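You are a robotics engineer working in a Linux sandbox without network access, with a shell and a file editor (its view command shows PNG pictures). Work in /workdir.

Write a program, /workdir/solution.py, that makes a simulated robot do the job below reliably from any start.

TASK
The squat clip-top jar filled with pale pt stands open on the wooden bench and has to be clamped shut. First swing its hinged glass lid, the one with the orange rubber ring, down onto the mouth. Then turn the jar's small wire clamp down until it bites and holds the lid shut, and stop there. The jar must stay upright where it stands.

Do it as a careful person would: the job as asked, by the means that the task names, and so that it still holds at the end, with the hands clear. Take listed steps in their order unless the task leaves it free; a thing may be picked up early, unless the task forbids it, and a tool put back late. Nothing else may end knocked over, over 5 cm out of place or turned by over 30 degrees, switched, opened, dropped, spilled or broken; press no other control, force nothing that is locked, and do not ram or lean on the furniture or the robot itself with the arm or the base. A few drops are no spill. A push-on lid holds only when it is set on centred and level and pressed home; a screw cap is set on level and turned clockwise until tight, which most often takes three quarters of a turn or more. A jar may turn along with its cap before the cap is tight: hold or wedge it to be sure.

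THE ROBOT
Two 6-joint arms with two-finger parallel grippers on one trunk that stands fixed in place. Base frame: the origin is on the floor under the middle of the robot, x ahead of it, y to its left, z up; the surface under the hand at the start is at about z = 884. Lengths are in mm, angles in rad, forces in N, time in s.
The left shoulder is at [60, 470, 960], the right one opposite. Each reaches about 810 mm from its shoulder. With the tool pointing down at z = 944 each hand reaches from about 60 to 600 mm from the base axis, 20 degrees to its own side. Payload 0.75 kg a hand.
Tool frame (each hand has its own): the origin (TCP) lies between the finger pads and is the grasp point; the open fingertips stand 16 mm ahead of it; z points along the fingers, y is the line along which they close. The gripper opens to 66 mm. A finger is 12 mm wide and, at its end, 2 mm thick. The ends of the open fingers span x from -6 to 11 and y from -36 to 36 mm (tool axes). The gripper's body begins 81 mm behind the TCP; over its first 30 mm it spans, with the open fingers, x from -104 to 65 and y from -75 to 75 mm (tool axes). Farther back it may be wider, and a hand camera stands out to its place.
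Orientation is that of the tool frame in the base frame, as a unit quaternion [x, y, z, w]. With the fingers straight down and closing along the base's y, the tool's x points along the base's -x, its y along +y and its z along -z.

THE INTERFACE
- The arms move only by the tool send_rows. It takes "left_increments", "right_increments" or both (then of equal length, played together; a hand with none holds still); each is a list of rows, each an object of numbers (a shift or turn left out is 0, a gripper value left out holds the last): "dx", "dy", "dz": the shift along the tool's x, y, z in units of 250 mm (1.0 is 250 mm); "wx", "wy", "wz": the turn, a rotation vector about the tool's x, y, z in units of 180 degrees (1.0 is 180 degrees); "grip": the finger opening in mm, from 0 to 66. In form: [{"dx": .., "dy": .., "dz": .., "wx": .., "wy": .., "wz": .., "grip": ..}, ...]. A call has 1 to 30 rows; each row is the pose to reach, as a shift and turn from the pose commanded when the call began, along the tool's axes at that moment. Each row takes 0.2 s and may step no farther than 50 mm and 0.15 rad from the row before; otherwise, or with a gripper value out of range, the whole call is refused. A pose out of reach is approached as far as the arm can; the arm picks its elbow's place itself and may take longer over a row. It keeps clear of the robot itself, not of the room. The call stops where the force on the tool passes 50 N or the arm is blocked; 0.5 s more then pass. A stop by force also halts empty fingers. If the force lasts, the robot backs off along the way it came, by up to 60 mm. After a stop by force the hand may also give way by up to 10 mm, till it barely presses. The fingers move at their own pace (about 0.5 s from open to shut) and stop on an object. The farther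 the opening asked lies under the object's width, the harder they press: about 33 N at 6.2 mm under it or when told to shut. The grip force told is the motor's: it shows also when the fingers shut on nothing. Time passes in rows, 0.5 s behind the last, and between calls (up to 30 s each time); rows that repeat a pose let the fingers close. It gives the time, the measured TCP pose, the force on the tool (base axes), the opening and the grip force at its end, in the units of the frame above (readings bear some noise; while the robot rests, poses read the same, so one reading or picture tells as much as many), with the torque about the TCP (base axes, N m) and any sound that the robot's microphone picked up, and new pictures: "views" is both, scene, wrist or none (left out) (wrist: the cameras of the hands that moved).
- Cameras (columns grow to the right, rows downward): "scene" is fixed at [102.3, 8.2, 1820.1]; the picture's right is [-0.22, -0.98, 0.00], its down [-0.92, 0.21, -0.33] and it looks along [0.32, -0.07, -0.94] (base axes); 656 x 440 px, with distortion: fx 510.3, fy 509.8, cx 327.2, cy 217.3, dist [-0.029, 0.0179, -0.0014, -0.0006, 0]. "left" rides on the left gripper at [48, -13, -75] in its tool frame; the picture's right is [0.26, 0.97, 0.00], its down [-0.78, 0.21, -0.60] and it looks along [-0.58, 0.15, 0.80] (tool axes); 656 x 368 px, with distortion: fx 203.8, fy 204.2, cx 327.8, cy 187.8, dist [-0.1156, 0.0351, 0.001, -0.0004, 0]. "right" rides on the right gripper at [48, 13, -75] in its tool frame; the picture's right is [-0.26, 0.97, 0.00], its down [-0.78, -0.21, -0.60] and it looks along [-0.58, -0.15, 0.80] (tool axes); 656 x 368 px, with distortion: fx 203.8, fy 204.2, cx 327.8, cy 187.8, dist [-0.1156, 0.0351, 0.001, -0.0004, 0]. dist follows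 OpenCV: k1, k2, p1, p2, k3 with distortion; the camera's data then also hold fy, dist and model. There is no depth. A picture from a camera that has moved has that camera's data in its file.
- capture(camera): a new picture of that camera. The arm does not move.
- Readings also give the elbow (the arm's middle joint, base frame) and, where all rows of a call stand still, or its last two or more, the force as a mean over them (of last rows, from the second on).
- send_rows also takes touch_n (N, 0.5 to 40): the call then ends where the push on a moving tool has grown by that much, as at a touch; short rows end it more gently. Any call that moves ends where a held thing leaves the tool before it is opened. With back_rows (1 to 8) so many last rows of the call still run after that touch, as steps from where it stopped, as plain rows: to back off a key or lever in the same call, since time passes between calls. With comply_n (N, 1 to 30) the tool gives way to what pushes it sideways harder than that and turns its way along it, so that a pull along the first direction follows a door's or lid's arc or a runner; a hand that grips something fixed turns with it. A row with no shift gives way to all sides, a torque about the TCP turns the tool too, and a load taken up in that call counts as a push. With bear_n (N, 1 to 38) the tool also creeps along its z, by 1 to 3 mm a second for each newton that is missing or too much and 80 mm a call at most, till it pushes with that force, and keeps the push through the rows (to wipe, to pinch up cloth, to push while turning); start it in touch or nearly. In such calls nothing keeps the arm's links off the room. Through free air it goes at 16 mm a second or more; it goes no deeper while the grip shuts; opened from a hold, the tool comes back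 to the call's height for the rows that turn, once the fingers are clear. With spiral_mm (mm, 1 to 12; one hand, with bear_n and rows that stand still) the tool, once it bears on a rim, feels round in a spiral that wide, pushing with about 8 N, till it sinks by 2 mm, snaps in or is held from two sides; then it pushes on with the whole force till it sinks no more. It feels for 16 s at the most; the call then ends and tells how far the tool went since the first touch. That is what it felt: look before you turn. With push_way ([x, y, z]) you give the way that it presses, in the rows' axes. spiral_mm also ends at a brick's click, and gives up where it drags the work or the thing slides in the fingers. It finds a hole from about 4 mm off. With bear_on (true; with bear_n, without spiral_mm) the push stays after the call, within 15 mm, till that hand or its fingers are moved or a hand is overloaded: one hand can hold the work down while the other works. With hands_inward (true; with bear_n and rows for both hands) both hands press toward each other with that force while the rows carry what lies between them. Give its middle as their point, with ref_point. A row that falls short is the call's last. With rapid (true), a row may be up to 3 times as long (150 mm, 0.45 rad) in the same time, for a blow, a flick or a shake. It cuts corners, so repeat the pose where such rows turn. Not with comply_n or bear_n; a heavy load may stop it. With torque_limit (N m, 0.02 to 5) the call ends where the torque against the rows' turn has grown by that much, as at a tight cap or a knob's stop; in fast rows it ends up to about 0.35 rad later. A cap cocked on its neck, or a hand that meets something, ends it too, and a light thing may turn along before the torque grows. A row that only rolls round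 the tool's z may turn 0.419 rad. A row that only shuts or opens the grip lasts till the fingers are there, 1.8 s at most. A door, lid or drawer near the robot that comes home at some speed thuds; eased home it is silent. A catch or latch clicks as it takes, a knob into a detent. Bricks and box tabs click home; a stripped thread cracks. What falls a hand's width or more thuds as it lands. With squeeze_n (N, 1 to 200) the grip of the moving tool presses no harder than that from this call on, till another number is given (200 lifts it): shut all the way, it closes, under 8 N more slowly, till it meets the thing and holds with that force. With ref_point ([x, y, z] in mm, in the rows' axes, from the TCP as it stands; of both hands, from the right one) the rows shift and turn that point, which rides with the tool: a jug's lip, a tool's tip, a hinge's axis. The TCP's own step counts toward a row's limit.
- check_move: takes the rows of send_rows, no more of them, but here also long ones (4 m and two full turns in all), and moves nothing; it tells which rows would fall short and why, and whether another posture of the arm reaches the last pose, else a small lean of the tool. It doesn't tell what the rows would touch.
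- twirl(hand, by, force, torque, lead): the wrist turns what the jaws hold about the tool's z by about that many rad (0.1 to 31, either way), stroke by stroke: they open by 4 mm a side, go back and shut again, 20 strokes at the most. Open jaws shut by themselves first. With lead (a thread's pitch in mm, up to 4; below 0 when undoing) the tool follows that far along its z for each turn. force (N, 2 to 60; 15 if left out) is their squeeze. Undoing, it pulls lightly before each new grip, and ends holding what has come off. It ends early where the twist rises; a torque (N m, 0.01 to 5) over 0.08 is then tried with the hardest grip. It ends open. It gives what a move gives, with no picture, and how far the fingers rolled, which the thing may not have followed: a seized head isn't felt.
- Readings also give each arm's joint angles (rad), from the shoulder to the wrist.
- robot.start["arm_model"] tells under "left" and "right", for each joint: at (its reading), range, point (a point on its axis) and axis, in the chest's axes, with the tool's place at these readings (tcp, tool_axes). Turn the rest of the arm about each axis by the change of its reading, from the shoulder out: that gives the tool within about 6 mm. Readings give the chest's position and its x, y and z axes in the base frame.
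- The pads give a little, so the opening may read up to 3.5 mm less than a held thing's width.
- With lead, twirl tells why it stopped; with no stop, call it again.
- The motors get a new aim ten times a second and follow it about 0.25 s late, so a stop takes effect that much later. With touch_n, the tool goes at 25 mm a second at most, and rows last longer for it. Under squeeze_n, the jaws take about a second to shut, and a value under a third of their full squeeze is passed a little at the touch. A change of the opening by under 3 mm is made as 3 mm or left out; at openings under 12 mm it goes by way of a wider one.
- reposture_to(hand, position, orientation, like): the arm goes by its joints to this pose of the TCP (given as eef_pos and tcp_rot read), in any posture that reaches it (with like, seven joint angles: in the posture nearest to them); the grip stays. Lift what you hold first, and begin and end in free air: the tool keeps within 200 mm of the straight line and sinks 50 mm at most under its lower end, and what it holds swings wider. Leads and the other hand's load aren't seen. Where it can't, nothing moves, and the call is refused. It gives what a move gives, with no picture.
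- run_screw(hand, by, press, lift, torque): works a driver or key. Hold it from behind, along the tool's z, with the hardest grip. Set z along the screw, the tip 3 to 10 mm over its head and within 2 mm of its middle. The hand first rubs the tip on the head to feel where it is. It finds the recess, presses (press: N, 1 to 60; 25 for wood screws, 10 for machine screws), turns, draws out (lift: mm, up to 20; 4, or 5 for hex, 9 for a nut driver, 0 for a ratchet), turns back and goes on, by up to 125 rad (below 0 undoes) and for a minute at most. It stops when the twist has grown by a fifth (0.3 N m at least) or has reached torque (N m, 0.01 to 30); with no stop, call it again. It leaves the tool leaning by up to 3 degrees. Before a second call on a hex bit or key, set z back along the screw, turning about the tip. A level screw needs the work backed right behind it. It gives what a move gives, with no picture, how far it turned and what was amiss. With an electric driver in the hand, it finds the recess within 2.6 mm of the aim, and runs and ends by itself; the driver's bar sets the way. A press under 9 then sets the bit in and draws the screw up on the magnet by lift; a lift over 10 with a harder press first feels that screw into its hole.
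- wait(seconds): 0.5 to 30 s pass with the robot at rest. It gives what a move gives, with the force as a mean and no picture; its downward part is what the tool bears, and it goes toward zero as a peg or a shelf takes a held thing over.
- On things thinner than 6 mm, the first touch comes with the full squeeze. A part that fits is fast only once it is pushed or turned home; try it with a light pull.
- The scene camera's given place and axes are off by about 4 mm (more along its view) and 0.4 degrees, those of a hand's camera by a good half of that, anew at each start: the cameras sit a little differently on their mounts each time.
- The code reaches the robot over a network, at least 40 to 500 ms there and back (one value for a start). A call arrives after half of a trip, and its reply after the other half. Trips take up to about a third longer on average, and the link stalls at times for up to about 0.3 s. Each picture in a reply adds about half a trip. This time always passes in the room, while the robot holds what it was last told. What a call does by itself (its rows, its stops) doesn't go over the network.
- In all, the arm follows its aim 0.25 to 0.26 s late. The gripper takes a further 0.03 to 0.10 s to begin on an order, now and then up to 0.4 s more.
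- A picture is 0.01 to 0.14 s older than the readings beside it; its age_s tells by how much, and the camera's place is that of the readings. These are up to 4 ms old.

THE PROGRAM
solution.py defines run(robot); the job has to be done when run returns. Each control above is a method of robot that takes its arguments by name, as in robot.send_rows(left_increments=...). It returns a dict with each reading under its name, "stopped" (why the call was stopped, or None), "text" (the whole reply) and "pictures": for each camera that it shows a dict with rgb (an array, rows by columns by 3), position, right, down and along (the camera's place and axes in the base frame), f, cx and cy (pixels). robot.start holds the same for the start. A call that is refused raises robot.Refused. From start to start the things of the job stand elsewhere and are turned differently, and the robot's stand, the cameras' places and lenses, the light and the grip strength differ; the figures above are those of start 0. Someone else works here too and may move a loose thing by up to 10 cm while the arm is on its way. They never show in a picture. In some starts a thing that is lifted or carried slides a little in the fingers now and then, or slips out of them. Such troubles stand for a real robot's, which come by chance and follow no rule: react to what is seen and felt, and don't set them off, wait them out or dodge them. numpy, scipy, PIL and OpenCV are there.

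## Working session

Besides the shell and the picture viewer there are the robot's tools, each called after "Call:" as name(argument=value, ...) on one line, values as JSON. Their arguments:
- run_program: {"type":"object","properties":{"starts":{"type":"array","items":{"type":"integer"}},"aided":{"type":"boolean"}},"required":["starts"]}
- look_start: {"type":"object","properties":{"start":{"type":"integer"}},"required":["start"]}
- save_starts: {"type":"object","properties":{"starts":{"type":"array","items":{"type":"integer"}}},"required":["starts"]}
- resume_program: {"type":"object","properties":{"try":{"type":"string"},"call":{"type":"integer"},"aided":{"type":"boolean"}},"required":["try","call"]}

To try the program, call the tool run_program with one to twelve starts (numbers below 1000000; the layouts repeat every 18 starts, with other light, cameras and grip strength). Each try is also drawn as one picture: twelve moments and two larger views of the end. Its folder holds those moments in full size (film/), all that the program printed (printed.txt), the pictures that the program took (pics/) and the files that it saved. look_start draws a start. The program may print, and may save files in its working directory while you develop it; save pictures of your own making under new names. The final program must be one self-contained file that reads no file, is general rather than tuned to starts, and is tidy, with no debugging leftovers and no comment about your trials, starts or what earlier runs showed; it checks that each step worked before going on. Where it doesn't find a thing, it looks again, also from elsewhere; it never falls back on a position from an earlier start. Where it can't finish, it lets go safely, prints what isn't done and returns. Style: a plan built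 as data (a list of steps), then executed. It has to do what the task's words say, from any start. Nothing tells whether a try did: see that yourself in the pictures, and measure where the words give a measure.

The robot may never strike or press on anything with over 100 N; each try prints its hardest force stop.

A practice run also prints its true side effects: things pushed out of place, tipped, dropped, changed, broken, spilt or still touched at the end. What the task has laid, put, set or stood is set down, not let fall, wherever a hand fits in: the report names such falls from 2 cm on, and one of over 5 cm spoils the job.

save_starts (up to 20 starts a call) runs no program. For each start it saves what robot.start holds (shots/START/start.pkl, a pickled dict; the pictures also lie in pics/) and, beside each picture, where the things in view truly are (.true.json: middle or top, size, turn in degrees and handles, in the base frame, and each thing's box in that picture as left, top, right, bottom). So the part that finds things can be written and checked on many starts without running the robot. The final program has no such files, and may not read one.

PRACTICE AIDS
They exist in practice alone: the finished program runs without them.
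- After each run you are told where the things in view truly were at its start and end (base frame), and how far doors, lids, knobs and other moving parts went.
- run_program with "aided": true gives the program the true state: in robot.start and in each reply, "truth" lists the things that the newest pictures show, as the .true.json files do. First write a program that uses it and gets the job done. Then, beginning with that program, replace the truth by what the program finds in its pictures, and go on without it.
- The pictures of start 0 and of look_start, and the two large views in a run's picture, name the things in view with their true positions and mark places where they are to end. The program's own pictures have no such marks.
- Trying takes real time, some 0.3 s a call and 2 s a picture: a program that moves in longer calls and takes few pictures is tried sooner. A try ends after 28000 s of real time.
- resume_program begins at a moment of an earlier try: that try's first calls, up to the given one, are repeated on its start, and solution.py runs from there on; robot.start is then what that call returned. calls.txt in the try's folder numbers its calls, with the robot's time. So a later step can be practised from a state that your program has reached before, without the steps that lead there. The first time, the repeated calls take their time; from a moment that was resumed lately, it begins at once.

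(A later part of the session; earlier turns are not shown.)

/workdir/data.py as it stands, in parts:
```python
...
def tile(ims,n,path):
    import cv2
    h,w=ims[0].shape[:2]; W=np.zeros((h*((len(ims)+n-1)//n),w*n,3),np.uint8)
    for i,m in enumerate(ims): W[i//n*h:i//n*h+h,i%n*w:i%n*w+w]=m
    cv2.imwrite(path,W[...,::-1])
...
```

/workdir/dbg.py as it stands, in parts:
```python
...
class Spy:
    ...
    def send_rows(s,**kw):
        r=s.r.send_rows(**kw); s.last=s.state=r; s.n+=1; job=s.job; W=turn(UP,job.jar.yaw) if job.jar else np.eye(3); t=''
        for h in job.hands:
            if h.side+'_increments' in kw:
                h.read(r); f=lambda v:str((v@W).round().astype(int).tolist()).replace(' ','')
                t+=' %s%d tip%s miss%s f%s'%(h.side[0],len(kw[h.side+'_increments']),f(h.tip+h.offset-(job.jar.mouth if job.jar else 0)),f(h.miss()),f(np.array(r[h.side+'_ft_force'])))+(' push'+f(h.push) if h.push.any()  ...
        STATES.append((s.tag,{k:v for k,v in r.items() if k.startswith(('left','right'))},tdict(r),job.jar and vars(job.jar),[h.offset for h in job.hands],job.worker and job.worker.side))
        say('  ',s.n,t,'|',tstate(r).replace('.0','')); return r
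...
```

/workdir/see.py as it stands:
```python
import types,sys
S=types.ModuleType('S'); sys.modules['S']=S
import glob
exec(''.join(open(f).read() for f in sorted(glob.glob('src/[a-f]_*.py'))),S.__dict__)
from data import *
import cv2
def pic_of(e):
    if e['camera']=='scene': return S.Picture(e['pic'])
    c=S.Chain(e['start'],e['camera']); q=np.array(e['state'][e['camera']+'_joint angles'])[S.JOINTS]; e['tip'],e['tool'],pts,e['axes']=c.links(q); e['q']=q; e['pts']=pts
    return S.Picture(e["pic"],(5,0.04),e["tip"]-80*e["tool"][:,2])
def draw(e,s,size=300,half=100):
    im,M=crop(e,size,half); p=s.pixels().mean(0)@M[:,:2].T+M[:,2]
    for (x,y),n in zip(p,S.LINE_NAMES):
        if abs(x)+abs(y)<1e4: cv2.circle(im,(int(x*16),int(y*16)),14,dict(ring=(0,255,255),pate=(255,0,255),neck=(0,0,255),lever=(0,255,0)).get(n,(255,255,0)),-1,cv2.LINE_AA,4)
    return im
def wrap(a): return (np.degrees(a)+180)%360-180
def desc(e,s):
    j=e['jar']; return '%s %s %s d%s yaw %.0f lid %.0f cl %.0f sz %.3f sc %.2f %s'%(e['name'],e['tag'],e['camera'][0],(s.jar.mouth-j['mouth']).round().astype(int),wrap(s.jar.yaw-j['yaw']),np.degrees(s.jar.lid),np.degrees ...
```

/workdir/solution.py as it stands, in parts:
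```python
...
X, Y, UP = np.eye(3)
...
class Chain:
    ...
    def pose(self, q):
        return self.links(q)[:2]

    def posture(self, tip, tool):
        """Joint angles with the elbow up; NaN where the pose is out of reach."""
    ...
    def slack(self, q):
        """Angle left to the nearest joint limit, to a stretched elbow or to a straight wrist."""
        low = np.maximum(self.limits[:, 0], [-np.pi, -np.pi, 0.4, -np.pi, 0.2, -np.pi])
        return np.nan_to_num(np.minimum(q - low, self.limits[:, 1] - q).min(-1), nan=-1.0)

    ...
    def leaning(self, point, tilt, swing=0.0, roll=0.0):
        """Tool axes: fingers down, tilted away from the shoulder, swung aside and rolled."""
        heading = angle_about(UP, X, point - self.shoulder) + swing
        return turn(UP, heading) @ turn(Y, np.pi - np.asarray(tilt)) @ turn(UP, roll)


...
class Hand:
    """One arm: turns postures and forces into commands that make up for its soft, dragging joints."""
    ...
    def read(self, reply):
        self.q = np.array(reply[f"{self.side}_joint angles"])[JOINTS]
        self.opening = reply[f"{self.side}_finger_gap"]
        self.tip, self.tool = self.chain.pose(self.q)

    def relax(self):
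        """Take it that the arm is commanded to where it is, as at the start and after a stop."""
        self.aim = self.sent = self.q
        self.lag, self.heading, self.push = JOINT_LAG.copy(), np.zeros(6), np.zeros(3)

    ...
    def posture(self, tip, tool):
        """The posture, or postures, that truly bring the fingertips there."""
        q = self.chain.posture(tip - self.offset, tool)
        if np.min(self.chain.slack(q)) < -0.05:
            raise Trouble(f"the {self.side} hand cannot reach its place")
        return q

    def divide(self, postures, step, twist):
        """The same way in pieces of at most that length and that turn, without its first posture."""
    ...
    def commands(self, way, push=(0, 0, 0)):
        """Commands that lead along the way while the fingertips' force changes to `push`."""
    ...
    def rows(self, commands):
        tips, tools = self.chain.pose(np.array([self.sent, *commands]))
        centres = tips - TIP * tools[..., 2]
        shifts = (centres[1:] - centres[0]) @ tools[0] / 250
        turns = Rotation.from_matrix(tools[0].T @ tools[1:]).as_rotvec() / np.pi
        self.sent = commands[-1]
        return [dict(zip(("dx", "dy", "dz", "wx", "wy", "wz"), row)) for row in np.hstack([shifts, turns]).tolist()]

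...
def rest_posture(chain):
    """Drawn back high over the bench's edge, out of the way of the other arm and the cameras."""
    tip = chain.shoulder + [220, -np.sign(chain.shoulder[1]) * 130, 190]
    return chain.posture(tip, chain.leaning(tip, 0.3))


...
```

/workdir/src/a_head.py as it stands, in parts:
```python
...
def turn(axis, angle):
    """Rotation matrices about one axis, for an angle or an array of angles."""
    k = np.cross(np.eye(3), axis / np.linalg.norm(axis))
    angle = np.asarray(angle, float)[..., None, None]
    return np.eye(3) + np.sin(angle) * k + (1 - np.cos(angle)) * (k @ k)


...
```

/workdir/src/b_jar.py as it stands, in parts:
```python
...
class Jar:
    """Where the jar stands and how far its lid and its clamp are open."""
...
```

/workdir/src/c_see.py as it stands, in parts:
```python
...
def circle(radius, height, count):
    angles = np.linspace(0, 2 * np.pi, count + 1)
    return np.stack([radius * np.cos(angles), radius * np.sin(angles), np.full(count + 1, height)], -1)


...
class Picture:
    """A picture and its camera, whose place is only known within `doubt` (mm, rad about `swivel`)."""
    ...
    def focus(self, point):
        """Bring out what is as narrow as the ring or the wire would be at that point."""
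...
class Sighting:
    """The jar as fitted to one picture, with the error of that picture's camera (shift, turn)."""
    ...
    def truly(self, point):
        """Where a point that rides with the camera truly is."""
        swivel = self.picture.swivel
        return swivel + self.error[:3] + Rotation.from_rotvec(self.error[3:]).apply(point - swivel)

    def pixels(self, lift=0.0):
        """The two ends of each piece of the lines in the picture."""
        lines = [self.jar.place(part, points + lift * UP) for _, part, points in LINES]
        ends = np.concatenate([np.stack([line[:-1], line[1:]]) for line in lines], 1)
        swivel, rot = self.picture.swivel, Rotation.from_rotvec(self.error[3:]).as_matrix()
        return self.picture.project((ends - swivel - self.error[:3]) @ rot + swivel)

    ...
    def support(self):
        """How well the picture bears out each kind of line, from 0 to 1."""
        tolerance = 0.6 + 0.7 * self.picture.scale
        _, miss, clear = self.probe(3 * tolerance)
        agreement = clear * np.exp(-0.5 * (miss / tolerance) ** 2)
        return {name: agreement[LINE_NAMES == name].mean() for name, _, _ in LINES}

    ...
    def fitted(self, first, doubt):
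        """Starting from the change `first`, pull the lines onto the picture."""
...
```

View /workdir/pics/a.png

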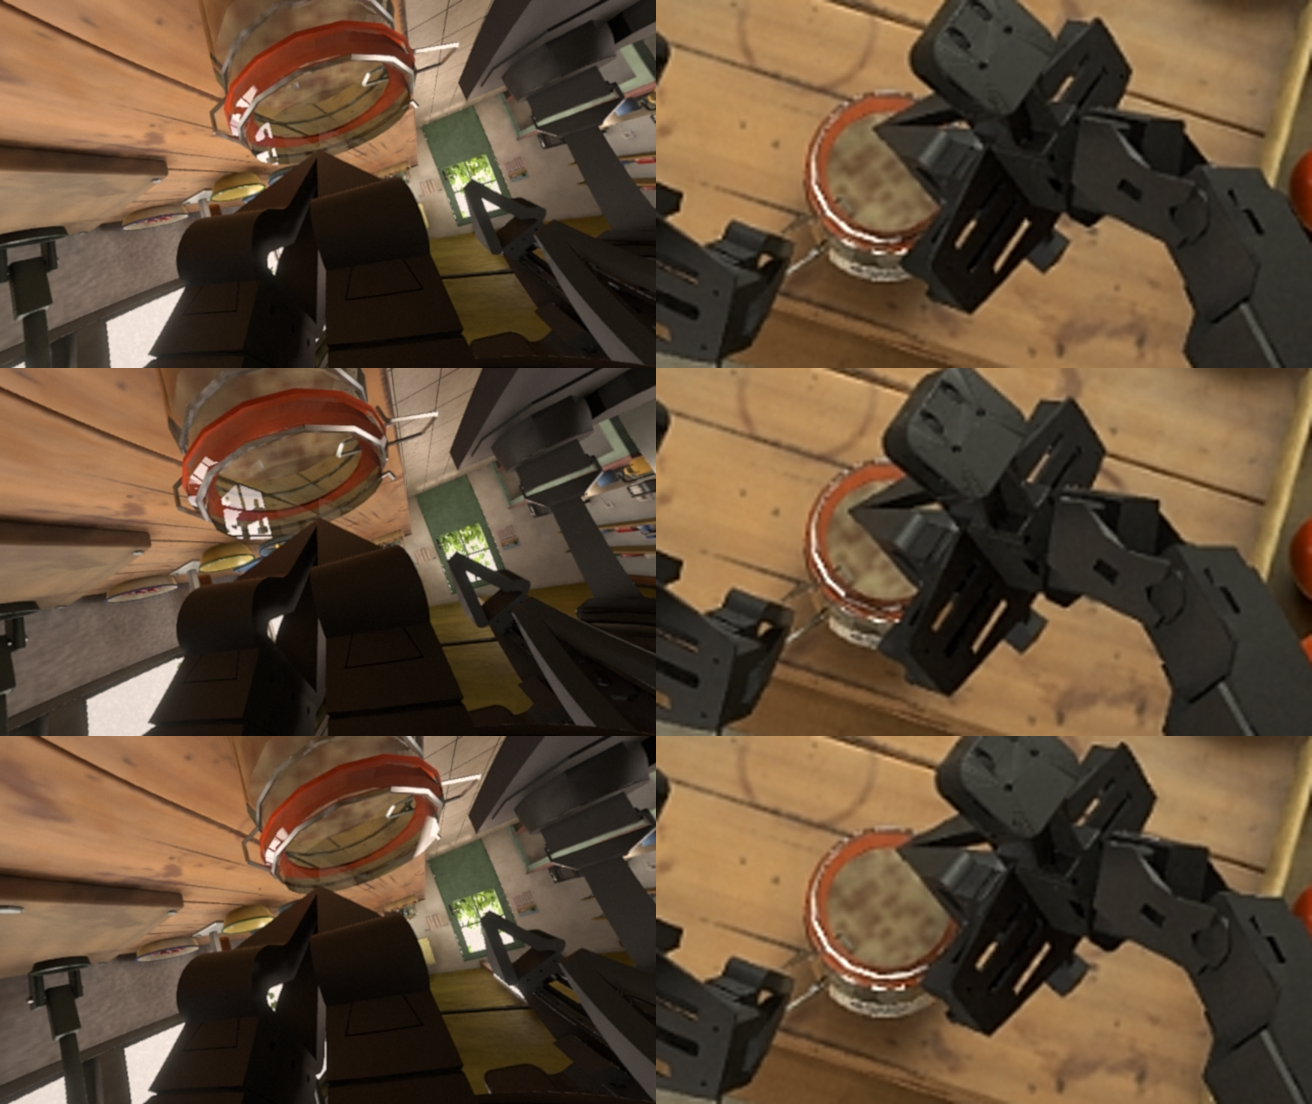

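```bash
cd /workdir && cat runs/017_start11/pics/069_right.json; cat > t7.py <<'EOF'
from see import *
import json
np.set_printoptions(precision=2,suppress=True,linewidth=200)
ims=[]
for n in ('069','071','074'):
    p=json.load(open(f'runs/017_start11/pics/{n}_right.json')); p['rgb']=cv2.imread(f'runs/017_start11/pics/{n}_right.png')[...,::-1]
    A=np.array([p['right'],p['down'],p['along']]).T
    C=np.array([[-0.26, 0.97, 0.00],[-0.78, -0.21, -0.60],[-0.58, -0.15, 0.80]]).T
    C=S.Rotation.from_matrix(C).as_matrix()
    tool=A@C.T; tcp=np.array(p['position'])-tool@[48,13,-75]; tip=tcp+16*tool[:,2]
    pic=S.Picture(p,(8,.06),tip-80*tool[:,2])
    jar=S.Jar(np.array([427,-4,973.3]),np.radians(146),0)
    pic.focus(jar.mouth)
    best=None
    rng=np.random.default_rng(0)
    for k in range(40):
        s=S.Sighting(pic,jar,np.zeros(6)).fitted(np.r_[np.zeros(7),rng.normal(0,6,3),np.radians([4,5,0])+rng.normal(0,.03,3)],np.array([.1,.1,.1,.001,.001,.01,.0001]))
        if best is None or s.score>best.score: best=s
    s=best; W=S.turn(S.UP,jar.yaw)
    print(s.score,s.support(),s.error[:3],np.degrees(s.error[3:]),'read tip',(tip-jar.mouth)@W,'true',(s.truly(tip)-jar.mouth)@W,(s.truly(tip+11*tool[:,0])-jar.mouth)@W,'cam',(s.truly(np.array(p['position']))-jar.mouth)@W)
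    im=cv2.resize(np.ascontiguousarray(p['rgb']),None,fx=3,fy=3,interpolation=cv2.INTER_CUBIC)
    for x,y in s.pixels().mean(0)*3+1: cv2.circle(im,(int(x),int(y)),2,(0,255,0),-1)
    ims.append(im[:600,450:1500])
tile(ims[:2],1,'pics/a.png')
EOF
python3 t7.py
```

```text
{"position": [406.7, -81.2, 1017.6], "right": [-0.9266, 0.325, 0.1893], "down": [0.2224, 0.0673, 0.9726], "along": [0.3034, 0.9433, -0.1346], "f": 203.8, "cx": 327.8, "cy": 187.8, "fy": 204.2, "dist": [-0.1156, 0.0351, 0.001, -0.0004, 0], "model": "radial", "age_s": 0.045}0.6353130253233585 {'ring': np.float64(0.7330146402591042), 'pate': np.float64(0.15086741528857972), 'neck': np.float64(0.5847058528975682), 'lever': np.float64(0.7923485748294211)} [  0.12 -15.43   4.77] [ 4.08  5.62 -5.53] read tip [  3.74 -19.84  16.26] true [-3.69 -9.78 24.32] [-5.23 -2.71 16.04] cam [-27.61  88.14  48.67]
0.5141371217769142 {'ring': np.float64(0.503231136676412), 'pate': np.float64(0.2178878176004169), 'neck': np.float64(0.3887210690152629), 'lever': np.float64(0.8576511022317814)} [ -1.04 -11.91   2.86] [ 4.4   4.99 -5.26] read tip [ 18.71 -20.93  16.15] true [ 14.08 -13.72  22.89] [12.38 -6.82 14.49] cam [-12.31  83.96  45.62]
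0.6233369137677545 {'ring': np.float64(0.7253114276631378), 'pate': np.float64(0.23785805627182288), 'neck': np.float64(0.5499253120219081), 'lever': np.float64(0.7125684734606293)} [  0.05 -15.25   5.16] [ 4.14  5.6  -5.42] read tip [-10.73 -19.41  15.9 ] true [-17.94  -9.32  24.22] [-19.35  -2.21  15.94] cam [-39.44  89.15  48.62]
```

View /workdir/pics/a.png

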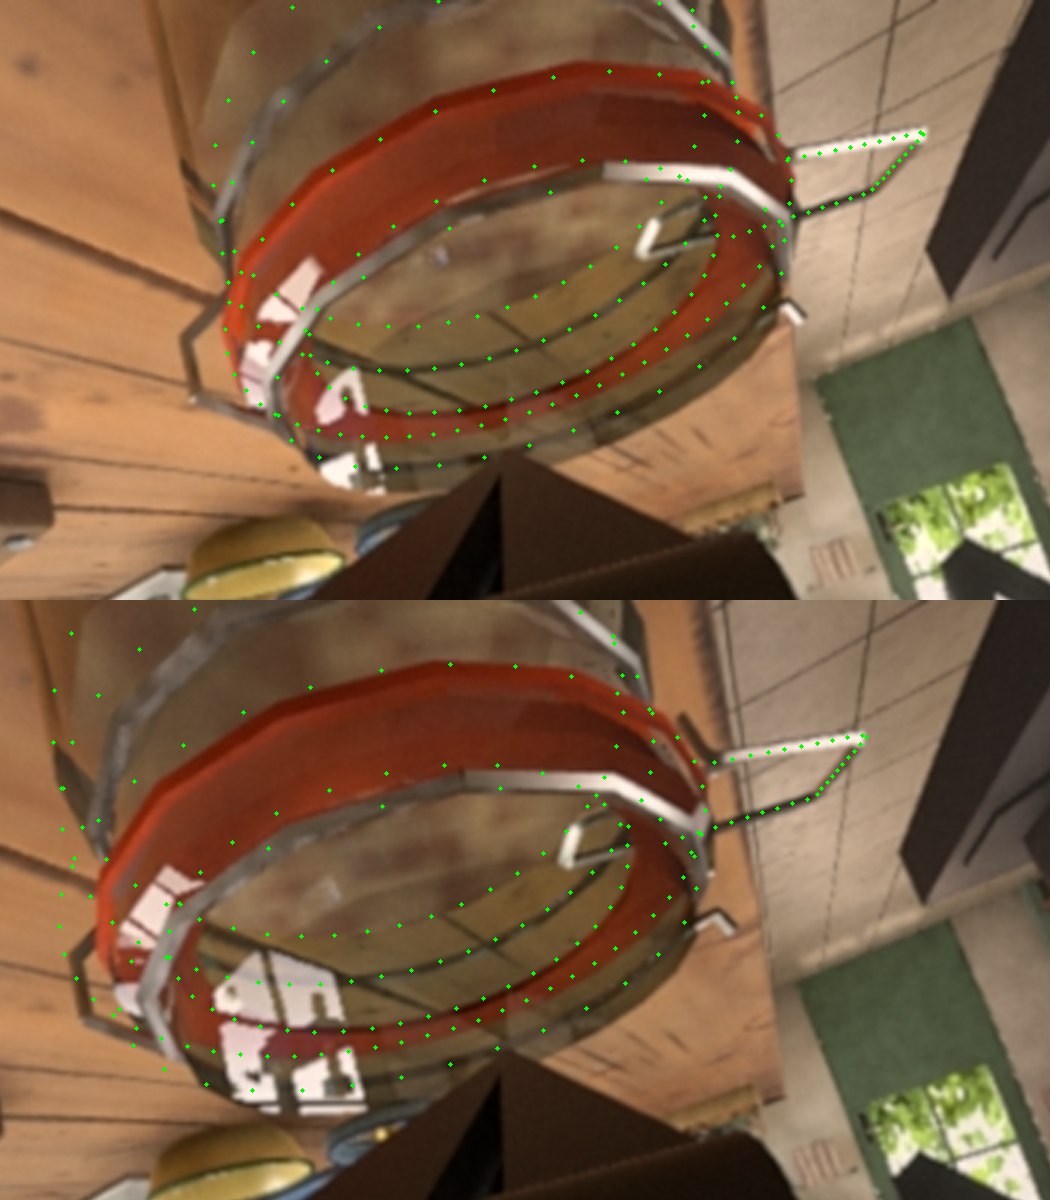

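```bash
cd /workdir && cat > exp.py <<'EOF'


def run(robot):
    h=Hand(robot.start,'right'); W=turn(UP,np.radians(146))
    np.set_printoptions(precision=1,suppress=True,linewidth=200)
    tip0,tool0=h.tip.copy(),h.tool.copy()
    h.sent=h.commands([h.aim],[0,0,-18])[-1]
    def send(c,**k):
        for i in range(0,len(c),30):
            r=robot.send_rows(right_increments=[dict(x,**k) for x in h.rows(c[i:i+30])]); h.read(r)
        return r
    def go(p):
        r=send(h.commands([h.aim]*5,W@np.array(p,float)))
        t={t['name']:t for t in r.get('truth',[])}
        print(' ',p,'tip',(h.tip-tip0)@W,'f',r['right_ft_force']@W,t.get('pork pate clip jar',{}).get('centre'),r['stopped'])
    def move(tip,tool,step=8): return send(h.commands(h.divide([h.aim,h.posture(tip,tool)],step,.1)))
    go([0,0,-22]);go([10,0,-22]);go([-10,0,-22]);go([0,0,-22])
    for tilt,roll,grip in ((30,0,0),(20,90,0),(38,0,0),(46,0,0),(55,0,0),(46,0,20),(46,90,0)):
        go([0,0,0]); move(h.tip+25*UP,h.tool)
        send([h.sent]*4,grip=grip)
        tool=h.chain.leaning(tip0,np.radians(tilt),0,np.radians(roll)); print(tilt,roll,grip)
        move(tip0+25*UP+W@[0,8,0],tool); move(tip0-3*UP+W@[0,8,0],tool,4)
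        go([0,0,-22]);go([10,0,-22]);go([-10,0,-22])
EOF
cat src/[a-f]_*.py exp.py > solution.py
```

```text
(no output)
```

Call:
resume_program(try="016_start11", call=52, aided=true)

```text
start 11: the program ran to its end; ended at 224 s after 60 calls; force stops 0; side effects: terrine/lid is still touched; picture: runs/018_start11/film.png
truly, at the start (base frame, mm): clip jar lid middle [497.0, -52.0, 1012.0], turned to 125.0 degrees (shut 0.0, open 125.0); clip jar clamp middle [370.0, 35.0, 957.0], turned to 80.0 degrees (shut 0.0, open 80.0); pork pate clip jar middle [427.0, -4.0, 931.0], turned -124.0 degrees; tomato middle [448.0, -262.0, 915.0], turned -127.0 degrees; tomato middle [515.0, -246.0, 917.0], turned -97.0 degrees; tomato middle [454.0, -336.0, 916.0], turned 4.0 degrees; tomato middle [521.0, -315.0, 916.0], turned 171.0 degrees; tomato middle [441.0, -406.0, 917.0], turned -175.0 degrees; tomato middle [578.0, -275.0, 917.0], turned 11.0 degrees; tomato middle [506.0, -382.0, 917.0], turned -57.0 degrees
truly, at the end (base frame, mm): clip jar lid middle [433.0, -1.0, 982.0], turned to -0.0 degrees (shut 0.0, open 125.0); clip jar clamp middle [375.0, 38.0, 957.0], turned to 79.6 degrees (shut 0.0, open 80.0); pork pate clip jar middle [433.0, -1.0, 931.0], turned -124.0 degrees; tomato middle [515.0, -246.0, 917.0], turned -97.0 degrees; tomato middle [448.0, -262.0, 915.0], turned -127.0 degrees; kernel bowl middle [691.0, -148.0, 911.0], turned -179.0 degrees; tomato middle [578.0, -275.0, 917.0], turned 11.0 degrees; tomato middle [521.0, -315.0, 916.0], turned 171.0 degrees; tomato middle [454.0, -336.0, 916.0], turned 4.0 degrees; tomato middle [506.0, -382.0, 917.0], turned -57.0 degrees; tomato tray middle [510.0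, -381.0, 914.0], turned -89.0 degrees; tomato middle [579.0, -374.0, 917.0], turned 53.0 degrees; tomato middle [441.0, -406.0, 917.0], turned -175.0 degrees; stoned cherry dish middle [744.0, 233.0, 906.0], turned -179.0 degrees; crown cap middle [664.0, 343.0, 895.0], turned -179.0 degrees
truly, parts that move: clip jar lid turns from 0 (shut) to 125 (open) degrees: 125 at the start, -0 to 125 on the way, -0 at the end; clip jar clamp turns from 0 (shut) to 80 (open) degrees: 80 at the start, 79.6 to 80 on the way, 79.6 at the end
 [427.0, -4.0, 931.0] None
  [-10, 0, -22] tip [-10.7   0.7  -0.6] f [ 0.7  4.8 24. ] [427.0, -4.0, 931.0] None
  [0, 0, -22] tip [-1.5  0.  -0.6] f [ 2.   8.6 21.5] [427.0, -4.0, 931.0] None
  [0, 0, 0] tip [-0.   0.3 -0.8] f [0.7 5.4 4.9] [427.0, -4.0, 931.0] None
30 0 0
  [0, 0, -22] tip [-0.5  5.3  2.8] f [-0.9  2.5 33.5] [429.0, -2.0, 931.0] None
  [10, 0, -22] tip [0.7 5.2 2.8] f [ -7.2 -18.8  43.4] [429.0, -2.0, 931.0] None
  [-10, 0, -22] tip [-0.2  5.3  2.8] f [ 5.  10.6 30.2] [429.0, -2.0, 931.0] None
  [0, 0, 0] tip [-0.2  5.2  3.2] f [ 0.4 10.5 10.4] [429.0, -2.0, 931.0] None
20 90 0
  [0, 0, -22] tip [ 3.2  8.1 -0.9] f [-0.8 -3.2 22.9] [429.0, -3.0, 931.0] None
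  [10, 0, -22] tip [ 3.6  7.7 -0.2] f [ -6.7 -14.6  28.2] [428.0, -3.0, 931.0] None
  [-10, 0, -22] tip [ 2.4  8.4 -1. ] f [ 6.8 14.6 15.2] [429.0, -4.0, 931.0] None
  [0, 0, 0] tip [ 2.4  9.3 -0.7] f [-1.4 -4.9  8.6] [429.0, -5.0, 931.0] None
38 0 0
  [0, 0, -22] tip [0.8 5.7 3.8] f [ -0.7 -12.3  37.8] [431.0, -3.0, 931.0] None
  [10, 0, -22] tip [0.4 5.4 4.1] f [-4.8 -8.5 36.4] [431.0, -3.0, 931.0] None
  [-10, 0, -22] tip [-0.2  5.1  4.3] f [ 5.4 -6.2 36.3] [431.0, -3.0, 931.0] None
  [0, 0, 0] tip [-0.1  5.5  4.1] f [ 0.3  3.6 13.8] [431.0, -3.0, 931.0] None
46 0 0
  [0, 0, -22] tip [-0.7  3.8  5.2] f [ -1.6 -18.2  39. ] [432.0, -3.0, 931.0] None
  [10, 0, -22] tip [10.5  3.1  5.2] f [ -0.7 -15.6  38.5] [432.0, -3.0, 931.0] None
  [-10, 0, -22] tip [-13.7   4.8   5.2] f [-0.5 -6.  36.2] [432.0, -3.0, 931.0] None
  [0, 0, 0] tip [-2.5  4.6  4.3] f [-2.   2.2 12.1] [432.0, -3.0, 931.0] None
55 0 0
  [0, 0, -22] tip [3.7 4.1 6.3] f [ -2.2 -10.4  36.1] [432.0, -3.0, 931.0] None
  [10, 0, -22] tip [13.4  3.5  6.4] f [-2.5 -3.  32.5] [432.0, -3.0, 931.0] None
  [-10, 0, -22] tip [-8.5  5.4  5.5] f [-0.7 -8.3 36.8] [432.0, -3.0, 931.0] None
  [0, 0, 0] tip [0.7 4.8 5.3] f [-0.6 -4.8 13.2] [432.0, -3.0, 931.0] None
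46 0 20
  [0, 0, -22] tip [0.8 3.5 5.8] f [ 0.1 -1.4 31.9] [432.0, -2.0, 931.0] None
  [10, 0, -22] tip [11.2  2.9  5.3] f [ -1.7 -11.8  36.1] [432.0, -2.0, 931.0] None
  [-10, 0, -22] tip [-12.1   4.4   5.3] f [ -0.  -10.9  34.1] [432.0, -2.0, 931.0] None
  [0, 0, 0] tip [-1.3  4.9  6.4] f [-1.9 -1.1 13.4] [432.0, -2.0, 931.0] None
46 90 0
  [0, 0, -22] tip [ 1.3  5.4 -1.1] f [-0.2  2.5 29.6] [433.0, -1.0, 931.0] None
  [10, 0, -22] tip [ 1.5  5.3 -1.1] f [-4.9 -0.5 30.8] [433.0, -1.0, 931.0] None
  [-10, 0, -22] tip [ 0.6  5.4 -1.1] f [ 4.9 -0.9 31. ] [433.0, -1.0, 931.0] None
```

```bash
cd /workdir && cat > exp.py <<'EOF'


def run(robot):
    h=Hand(robot.start,'right'); W=turn(UP,np.radians(146))
    np.set_printoptions(precision=2,suppress=True,linewidth=200)
    tip0,tool0=h.tip.copy(),h.tool.copy()
    h.sent=h.commands([h.aim],[0,0,-18])[-1]
    E=Rotation.from_rotvec(np.radians([4.1,5.6,-5.5])).as_matrix()
    jar=[np.array([427,-4,931.])]
    def send(c,**k):
        for i in range(0,len(c),30):
            r=robot.send_rows(right_increments=[dict(x,**k) for x in h.rows(c[i:i+30])]); h.read(r)
        return r
    def go(p):
        r=send(h.commands([h.aim]*4,W@np.array(p,float)))
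        t={t['name']:t for t in r.get('truth',[])}
        if 'pork pate clip jar' in t: jar.append(np.array(t['pork pate clip jar']['centre']))
        if r['stopped']: print(r['stopped']); h.relax()
        return (h.tip-tip0)@W
    def move(tip,tool,step=8): return send(h.commands(h.divide([h.aim,h.posture(tip,tool)],step,.12)))
    l=Hand(robot.start,'left'); robot.send_rows(left_increments=l.rows(l.commands(l.divide([l.aim,rest_posture(l.chain)],30,.13)))[:30])
    for roll,tilts in ((45,(36,42,48)),(70,(62,54,46)),(90,(52,58,64,70)),(115,(68,60,52)),(140,(48,56,62))):
      for tilt in tilts:
        tool=h.chain.leaning(tip0,np.radians(tilt),0,np.radians(roll))
        p=tip0+W@[0,8,0]+jar[-1]-jar[0]
        if h.chain.slack(h.chain.posture(p,tool))<0 : print('skip',roll,tilt); continue
        go([0,0,0]); move(h.tip+20*UP,h.tool)
        move(p+20*UP,tool); move(p+2*UP,tool,4)
        a=go([0,0,-20]);b=go([6,0,-20]);c=go([-6,0,-20])
        print(roll,tilt,'d',-(E@h.tool)[2],'z %.1f slide %.1f'%(a[2],b[0]-c[0]))
EOF
cat src/[a-f]_*.py exp.py > solution.py
```

```text
(no output)
```

Call:
resume_program(try="016_start11", call=52, aided=true)

```text
start 11: the program ran to its end; ended at 213 s after 64 calls; force stops 0; side effects: terrine/lid is still touched; picture: runs/019_start11/film.png
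truly, at the start (base frame, mm): clip jar lid middle [497.0, -52.0, 1012.0], turned to 125.0 degrees (shut 0.0, open 125.0); clip jar clamp middle [370.0, 35.0, 957.0], turned to 80.0 degrees (shut 0.0, open 80.0); pork pate clip jar middle [427.0, -4.0, 931.0], turned -124.0 degrees; tomato middle [448.0, -262.0, 915.0], turned -127.0 degrees; tomato middle [515.0, -246.0, 917.0], turned -97.0 degrees; tomato middle [454.0, -336.0, 916.0], turned 4.0 degrees; tomato middle [521.0, -315.0, 916.0], turned 171.0 degrees; tomato middle [441.0, -406.0, 917.0], turned -175.0 degrees; tomato middle [578.0, -275.0, 917.0], turned 11.0 degrees; tomato middle [506.0, -382.0, 917.0], turned -57.0 degrees
truly, at the end (base frame, mm): clip jar lid middle [430.0, 0.0, 982.0], turned to -0.0 degrees (shut 0.0, open 125.0); clip jar clamp middle [373.0, 40.0, 957.0], turned to 79.6 degrees (shut 0.0, open 80.0); pork pate clip jar middle [430.0, 0.0, 931.0], turned -124.0 degrees; tomato middle [515.0, -246.0, 917.0], turned -97.0 degrees; tomato middle [448.0, -262.0, 915.0], turned -127.0 degrees; kernel bowl middle [691.0, -148.0, 911.0], turned -179.0 degrees; tomato middle [578.0, -275.0, 917.0], turned 11.0 degrees; tomato middle [521.0, -315.0, 916.0], turned 171.0 degrees; tomato middle [454.0, -336.0, 916.0], turned 4.0 degrees; tomato middle [506.0, -382.0, 917.0], turned -57.0 degrees; tomato tray middle [510.0, -381.0, 914.0], turned -89.0 degrees; tomato middle [579.0, -374.0, 917.0], turned 53.0 degrees; tomato middle [441.0, -406.0, 917.0], turned -175.0 degrees; stoned cherry dish middle [744.0, 233.0, 906.0], turned -179.0 degrees; crown cap middle [664.0, 343.0, 895.0], turned -179.0 degrees
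truly, parts that move: clip jar lid turns from 0 (shut) to 125 (open) degrees: 125 at the start, -0 to 125 on the way, -0 at the end; clip jar clamp turns from 0 (shut) to 80 (open) degrees: 80 at the start, 79.6 to 80 on the way, 79.6 at the end
45 36 d [ 0.33 -0.5   0.8 ] z 1.8 slide -0.3
45 42 d [ 0.38 -0.57  0.73] z 1.6 slide 0.3
45 48 d [ 0.44 -0.61  0.66] z 2.5 slide -0.2
skip 70 62
70 54 d [ 0.15 -0.8   0.59] z 0.3 slide 0.9
70 46 d [ 0.13 -0.71  0.69] z -0.2 slide 1.0
90 52 d [-0.12 -0.78  0.61] z -2.0 slide 0.3
skip 90 58
skip 90 64
skip 90 70
skip 115 68
skip 115 60
115 52 d [-0.44 -0.66  0.61] z 0.3 slide -0.3
140 48 d [-0.64 -0.38  0.66] z -0.2 slide 12.9
140 56 d [-0.71 -0.44  0.56] z 0.2 slide 1.2
skip 140 62
```

```bash
cd /workdir && python3 - <<'EOF'
s=open('exp.py').read()
i=s.index("    for roll,tilts")
s=s[:i]+'''    sg=1
    for roll,tilts in ((-30,(31,38,46)),(0,(42,38,31)),(30,(31,38,46)),(50,(52,46,38)),(70,(38,46,54)),(90,(52,46,38)),(115,(38,46,52)),(140,(46,38,31))):
      for tilt in tilts:
        tool=h.chain.leaning(tip0,np.radians(tilt),0,np.radians(roll))
        p=tip0+W@[0,8,0]+jar[-1]-jar[0]
        if h.chain.slack(h.chain.posture(p,tool))<0 : print('skip',roll,tilt); continue
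        go([0,0,0]); move(h.tip+20*UP,h.tool)
        move(p+20*UP,tool); move(p+3*UP,tool,4)
        a=go([0,0,-20]); j=jar[-1]; sg=-sg
        h.aim=h.posture(h.chain.pose(h.aim)[0],tool)
        b=go([sg*22,0,-20]); m=(jar[-1]-j)@W*sg
        print(roll,tilt,-(E@h.tool)[2],'z %.1f tip %.0f jar %.0f'%(a[2],(b[0]-a[0])*sg,m[0]))
        h.aim=h.q
'''
open('exp.py','w').write(s)
EOF
cat src/[a-f]_*.py exp.py > solution.py
```

```text
(no output)
```

Call:
resume_program(try="016_start11", call=52, aided=true)

```text
start 11: the program crashed; ended at 168 s after 33 calls; force stops 0; side effects: terrine was pushed out of place; picture: runs/020_start11/film.png
truly, at the start (base frame, mm): clip jar lid middle [497.0, -52.0, 1012.0], turned to 125.0 degrees (shut 0.0, open 125.0); clip jar clamp middle [370.0, 35.0, 957.0], turned to 80.0 degrees (shut 0.0, open 80.0); pork pate clip jar middle [427.0, -4.0, 931.0], turned -124.0 degrees; tomato middle [448.0, -262.0, 915.0], turned -127.0 degrees; tomato middle [515.0, -246.0, 917.0], turned -97.0 degrees; tomato middle [454.0, -336.0, 916.0], turned 4.0 degrees; tomato middle [521.0, -315.0, 916.0], turned 171.0 degrees; tomato middle [441.0, -406.0, 917.0], turned -175.0 degrees; tomato middle [578.0, -275.0, 917.0], turned 11.0 degrees; tomato middle [506.0, -382.0, 917.0], turned -57.0 degrees
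truly, at the end (base frame, mm): clip jar lid middle [409.0, 121.0, 982.0], turned to -0.0 degrees (shut 0.0, open 125.0); clip jar clamp middle [355.0, 166.0, 957.0], turned to 79.6 degrees (shut 0.0, open 80.0); pork pate clip jar middle [409.0, 121.0, 931.0], turned -130.0 degrees; tomato middle [515.0, -246.0, 917.0], turned -97.0 degrees; tomato middle [448.0, -262.0, 915.0], turned -127.0 degrees; kernel bowl middle [691.0, -148.0, 911.0], turned -179.0 degrees; tomato middle [578.0, -275.0, 917.0], turned 11.0 degrees; tomato middle [521.0, -315.0, 916.0], turned 171.0 degrees; tomato middle [454.0, -336.0, 916.0], turned 4.0 degrees; stoned cherry dish middle [744.0, 233.0, 906.0], turned -179.0 degrees; crown cap middle [664.0, 343.0, 895.0], turned -179.0 degrees; crown cap middle [701.0, 344.0, 895.0], turned -179.0 degrees; crown cap dish middle [682.0, 362.0, 897.0], turned -179.0 degrees; crown cap middle [663.0, 380.0, 895.0], turned -179.0 degrees; tomato middle [506.0, -382.0, 917.0], turned -57.0 degrees; tomato tray middle [510.0, -381.0, 914.0], turned -89.0 degrees
truly, parts that move: clip jar lid turns from 0 (shut) to 125 (open) degrees: 125 at the start, -0 to 125 on the way, -0 at the end; clip jar clamp turns from 0 (shut) to 80 (open) degrees: 80 at the start, 79.6 to 80 on the way, 79.6 at the end
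-30 31 [0.5  0.18 0.85] z 3.3 tip 17 jar 17
-30 38 [0.6  0.19 0.78] z 3.5 tip 16 jar 16
-30 46 [0.6  0.24 0.77] z 4.2 tip 29 jar -19
0 42 [ 0.57 -0.14  0.81] z -49.8 tip 29 jar 17
0 38 [ 0.51 -0.07  0.86] z -56.8 tip 33 jar -0
skip 0 31
skip 30 31
Traceback (most recent call last):
  File "solution.py", line 630, in run
    move(p+20*UP,tool); move(p+3*UP,tool,4)
    ~~~~^^^^^^^^^^^^^^
  File "solution.py", line 621, in move
    def move(tip,tool,step=8): return send(h.commands(h.divide([h.aim,h.posture(tip,tool)],step,.12)))
                                                                      ~~~~~~~~~^^^^^^^^^^
  File "solution.py", line 395, in posture
    raise Trouble(f"the {self.side} hand cannot reach its place")
<run_path>.Trouble: the right hand cannot reach its place
```

```bash
cd /workdir && python3 - <<'EOF'
s=open('exp.py').read()
i=s.index("    sg=1")
s=s[:i]+'''    for roll,tilts in ((0,(42,38)),(30,(38,46)),(50,(52,46,38)),(70,(38,46,54)),(90,(52,46,38)),(115,(38,46,52)),(140,(46,38,31))):
      for tilt in tilts:
        sg=-1 if ((jar[-1]-jar[0])@W)[0]>0 else 1
        tool=h.chain.leaning(tip0,np.radians(tilt),0,np.radians(roll))
        p=tip0+W@[4-sg*8,10,0]+jar[-1]-jar[0]
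        if h.chain.slack(h.chain.posture(p+20*UP,tool))<0 : print('skip',roll,tilt); continue
        go([0,0,0]); move(h.tip*[1,1,0]+(tip0[2]+20)*UP,h.tool)
        move(p+20*UP,tool); move(p+3*UP,tool,4)
        a=go([0,0,-20]); j=jar[-1]; d=-(E@h.tool)[2]
        b=go([sg*17,0,-20]); m=(jar[-1]-j)@W*sg
        print(roll,tilt,d,'z %.1f tip %.0f jar %.0f'%(a[2],(b[0]-a[0])*sg,m[0]))
        h.aim=h.q
'''
open('exp.py','w').write(s)
EOF
cat src/[a-f]_*.py exp.py > solution.py
```

```text
(no output)
```

Call:
resume_program(try="016_start11", call=52, aided=true)

```text
start 11: the program ran to its end; ended at 291 s after 115 calls; force stops 0; side effects: terrine/lid is still touched; picture: runs/021_start11/film.png
truly, at the start (base frame, mm): clip jar lid middle [497.0, -52.0, 1012.0], turned to 125.0 degrees (shut 0.0, open 125.0); clip jar clamp middle [370.0, 35.0, 957.0], turned to 80.0 degrees (shut 0.0, open 80.0); pork pate clip jar middle [427.0, -4.0, 931.0], turned -124.0 degrees; tomato middle [448.0, -262.0, 915.0], turned -127.0 degrees; tomato middle [515.0, -246.0, 917.0], turned -97.0 degrees; tomato middle [454.0, -336.0, 916.0], turned 4.0 degrees; tomato middle [521.0, -315.0, 916.0], turned 171.0 degrees; tomato middle [441.0, -406.0, 917.0], turned -175.0 degrees; tomato middle [578.0, -275.0, 917.0], turned 11.0 degrees; tomato middle [506.0, -382.0, 917.0], turned -57.0 degrees
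truly, at the end (base frame, mm): clip jar lid middle [452.0, 25.0, 982.0], turned to -0.0 degrees (shut 0.0, open 125.0); clip jar clamp middle [398.0, 69.0, 957.0], turned to 79.3 degrees (shut 0.0, open 80.0); pork pate clip jar middle [452.0, 25.0, 931.0], turned -129.0 degrees; tomato middle [515.0, -246.0, 917.0], turned -97.0 degrees; tomato middle [448.0, -262.0, 915.0], turned -127.0 degrees; kernel bowl middle [691.0, -148.0, 911.0], turned -179.0 degrees; tomato middle [578.0, -275.0, 917.0], turned 11.0 degrees; tomato middle [521.0, -315.0, 916.0], turned 171.0 degrees; tomato middle [454.0, -336.0, 916.0], turned 4.0 degrees; stoned cherry dish middle [744.0, 233.0, 906.0], turned -179.0 degrees; crown cap middle [664.0, 343.0, 895.0], turned -179.0 degrees; crown cap middle [701.0, 344.0, 895.0], turned -179.0 degrees; crown cap dish middle [682.0, 362.0, 897.0], turned -179.0 degrees; tomato middle [506.0, -382.0, 917.0], turned -57.0 degrees; crown cap middle [663.0, 380.0, 895.0], turned -179.0 degrees; tomato tray middle [510.0, -381.0, 914.0], turned -89.0 degrees
truly, parts that move: clip jar lid turns from 0 (shut) to 125 (open) degrees: 125 at the start, -0 to 125 on the way, -0 at the end; clip jar clamp turns from 0 (shut) to 80 (open) degrees: 80 at the start, 79.3 to 80 on the way, 79.3 at the end
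0 42 [ 0.67 -0.12  0.73] z 5.1 tip 11 jar 11
0 38 [ 0.62 -0.12  0.78] z 5.6 tip 7 jar 7
30 38 [ 0.47 -0.42  0.78] z 3.7 tip 10 jar 11
30 46 [ 0.56 -0.47  0.68] z 3.5 tip 15 jar 0
50 52 [ 0.4  -0.68  0.61] z 2.6 tip 7 jar 8
50 46 [ 0.36 -0.63  0.69] z 2.0 tip 11 jar 11
50 38 [ 0.3  -0.55  0.78] z 1.5 tip 9 jar 9
70 38 [ 0.09 -0.62  0.78] z 0.2 tip 7 jar 6
70 46 [ 0.12 -0.71  0.69] z -0.9 tip 8 jar 7
70 54 [ 0.15 -0.8   0.59] z 0.9 tip 9 jar 8
90 52 [-0.12 -0.78  0.62] z 0.0 tip 10 jar 10
90 46 [-0.12 -0.71  0.69] z -1.2 tip 9 jar 9
90 38 [-0.12 -0.61  0.78] z -0.9 tip 10 jar 10
115 38 [-0.37 -0.5   0.78] z 0.3 tip 10 jar 10
115 46 [-0.41 -0.6   0.69] z -0.8 tip 9 jar 4
115 52 [-0.44 -0.66  0.61] z 1.0 tip 8 jar 7
140 46 [-0.62 -0.36  0.69] z -0.4 tip 22 jar 0
140 38 [-0.54 -0.31  0.78] z -0.4 tip 11 jar 11
140 31 [-0.46 -0.24  0.85] z -0.7 tip 15 jar 15
```

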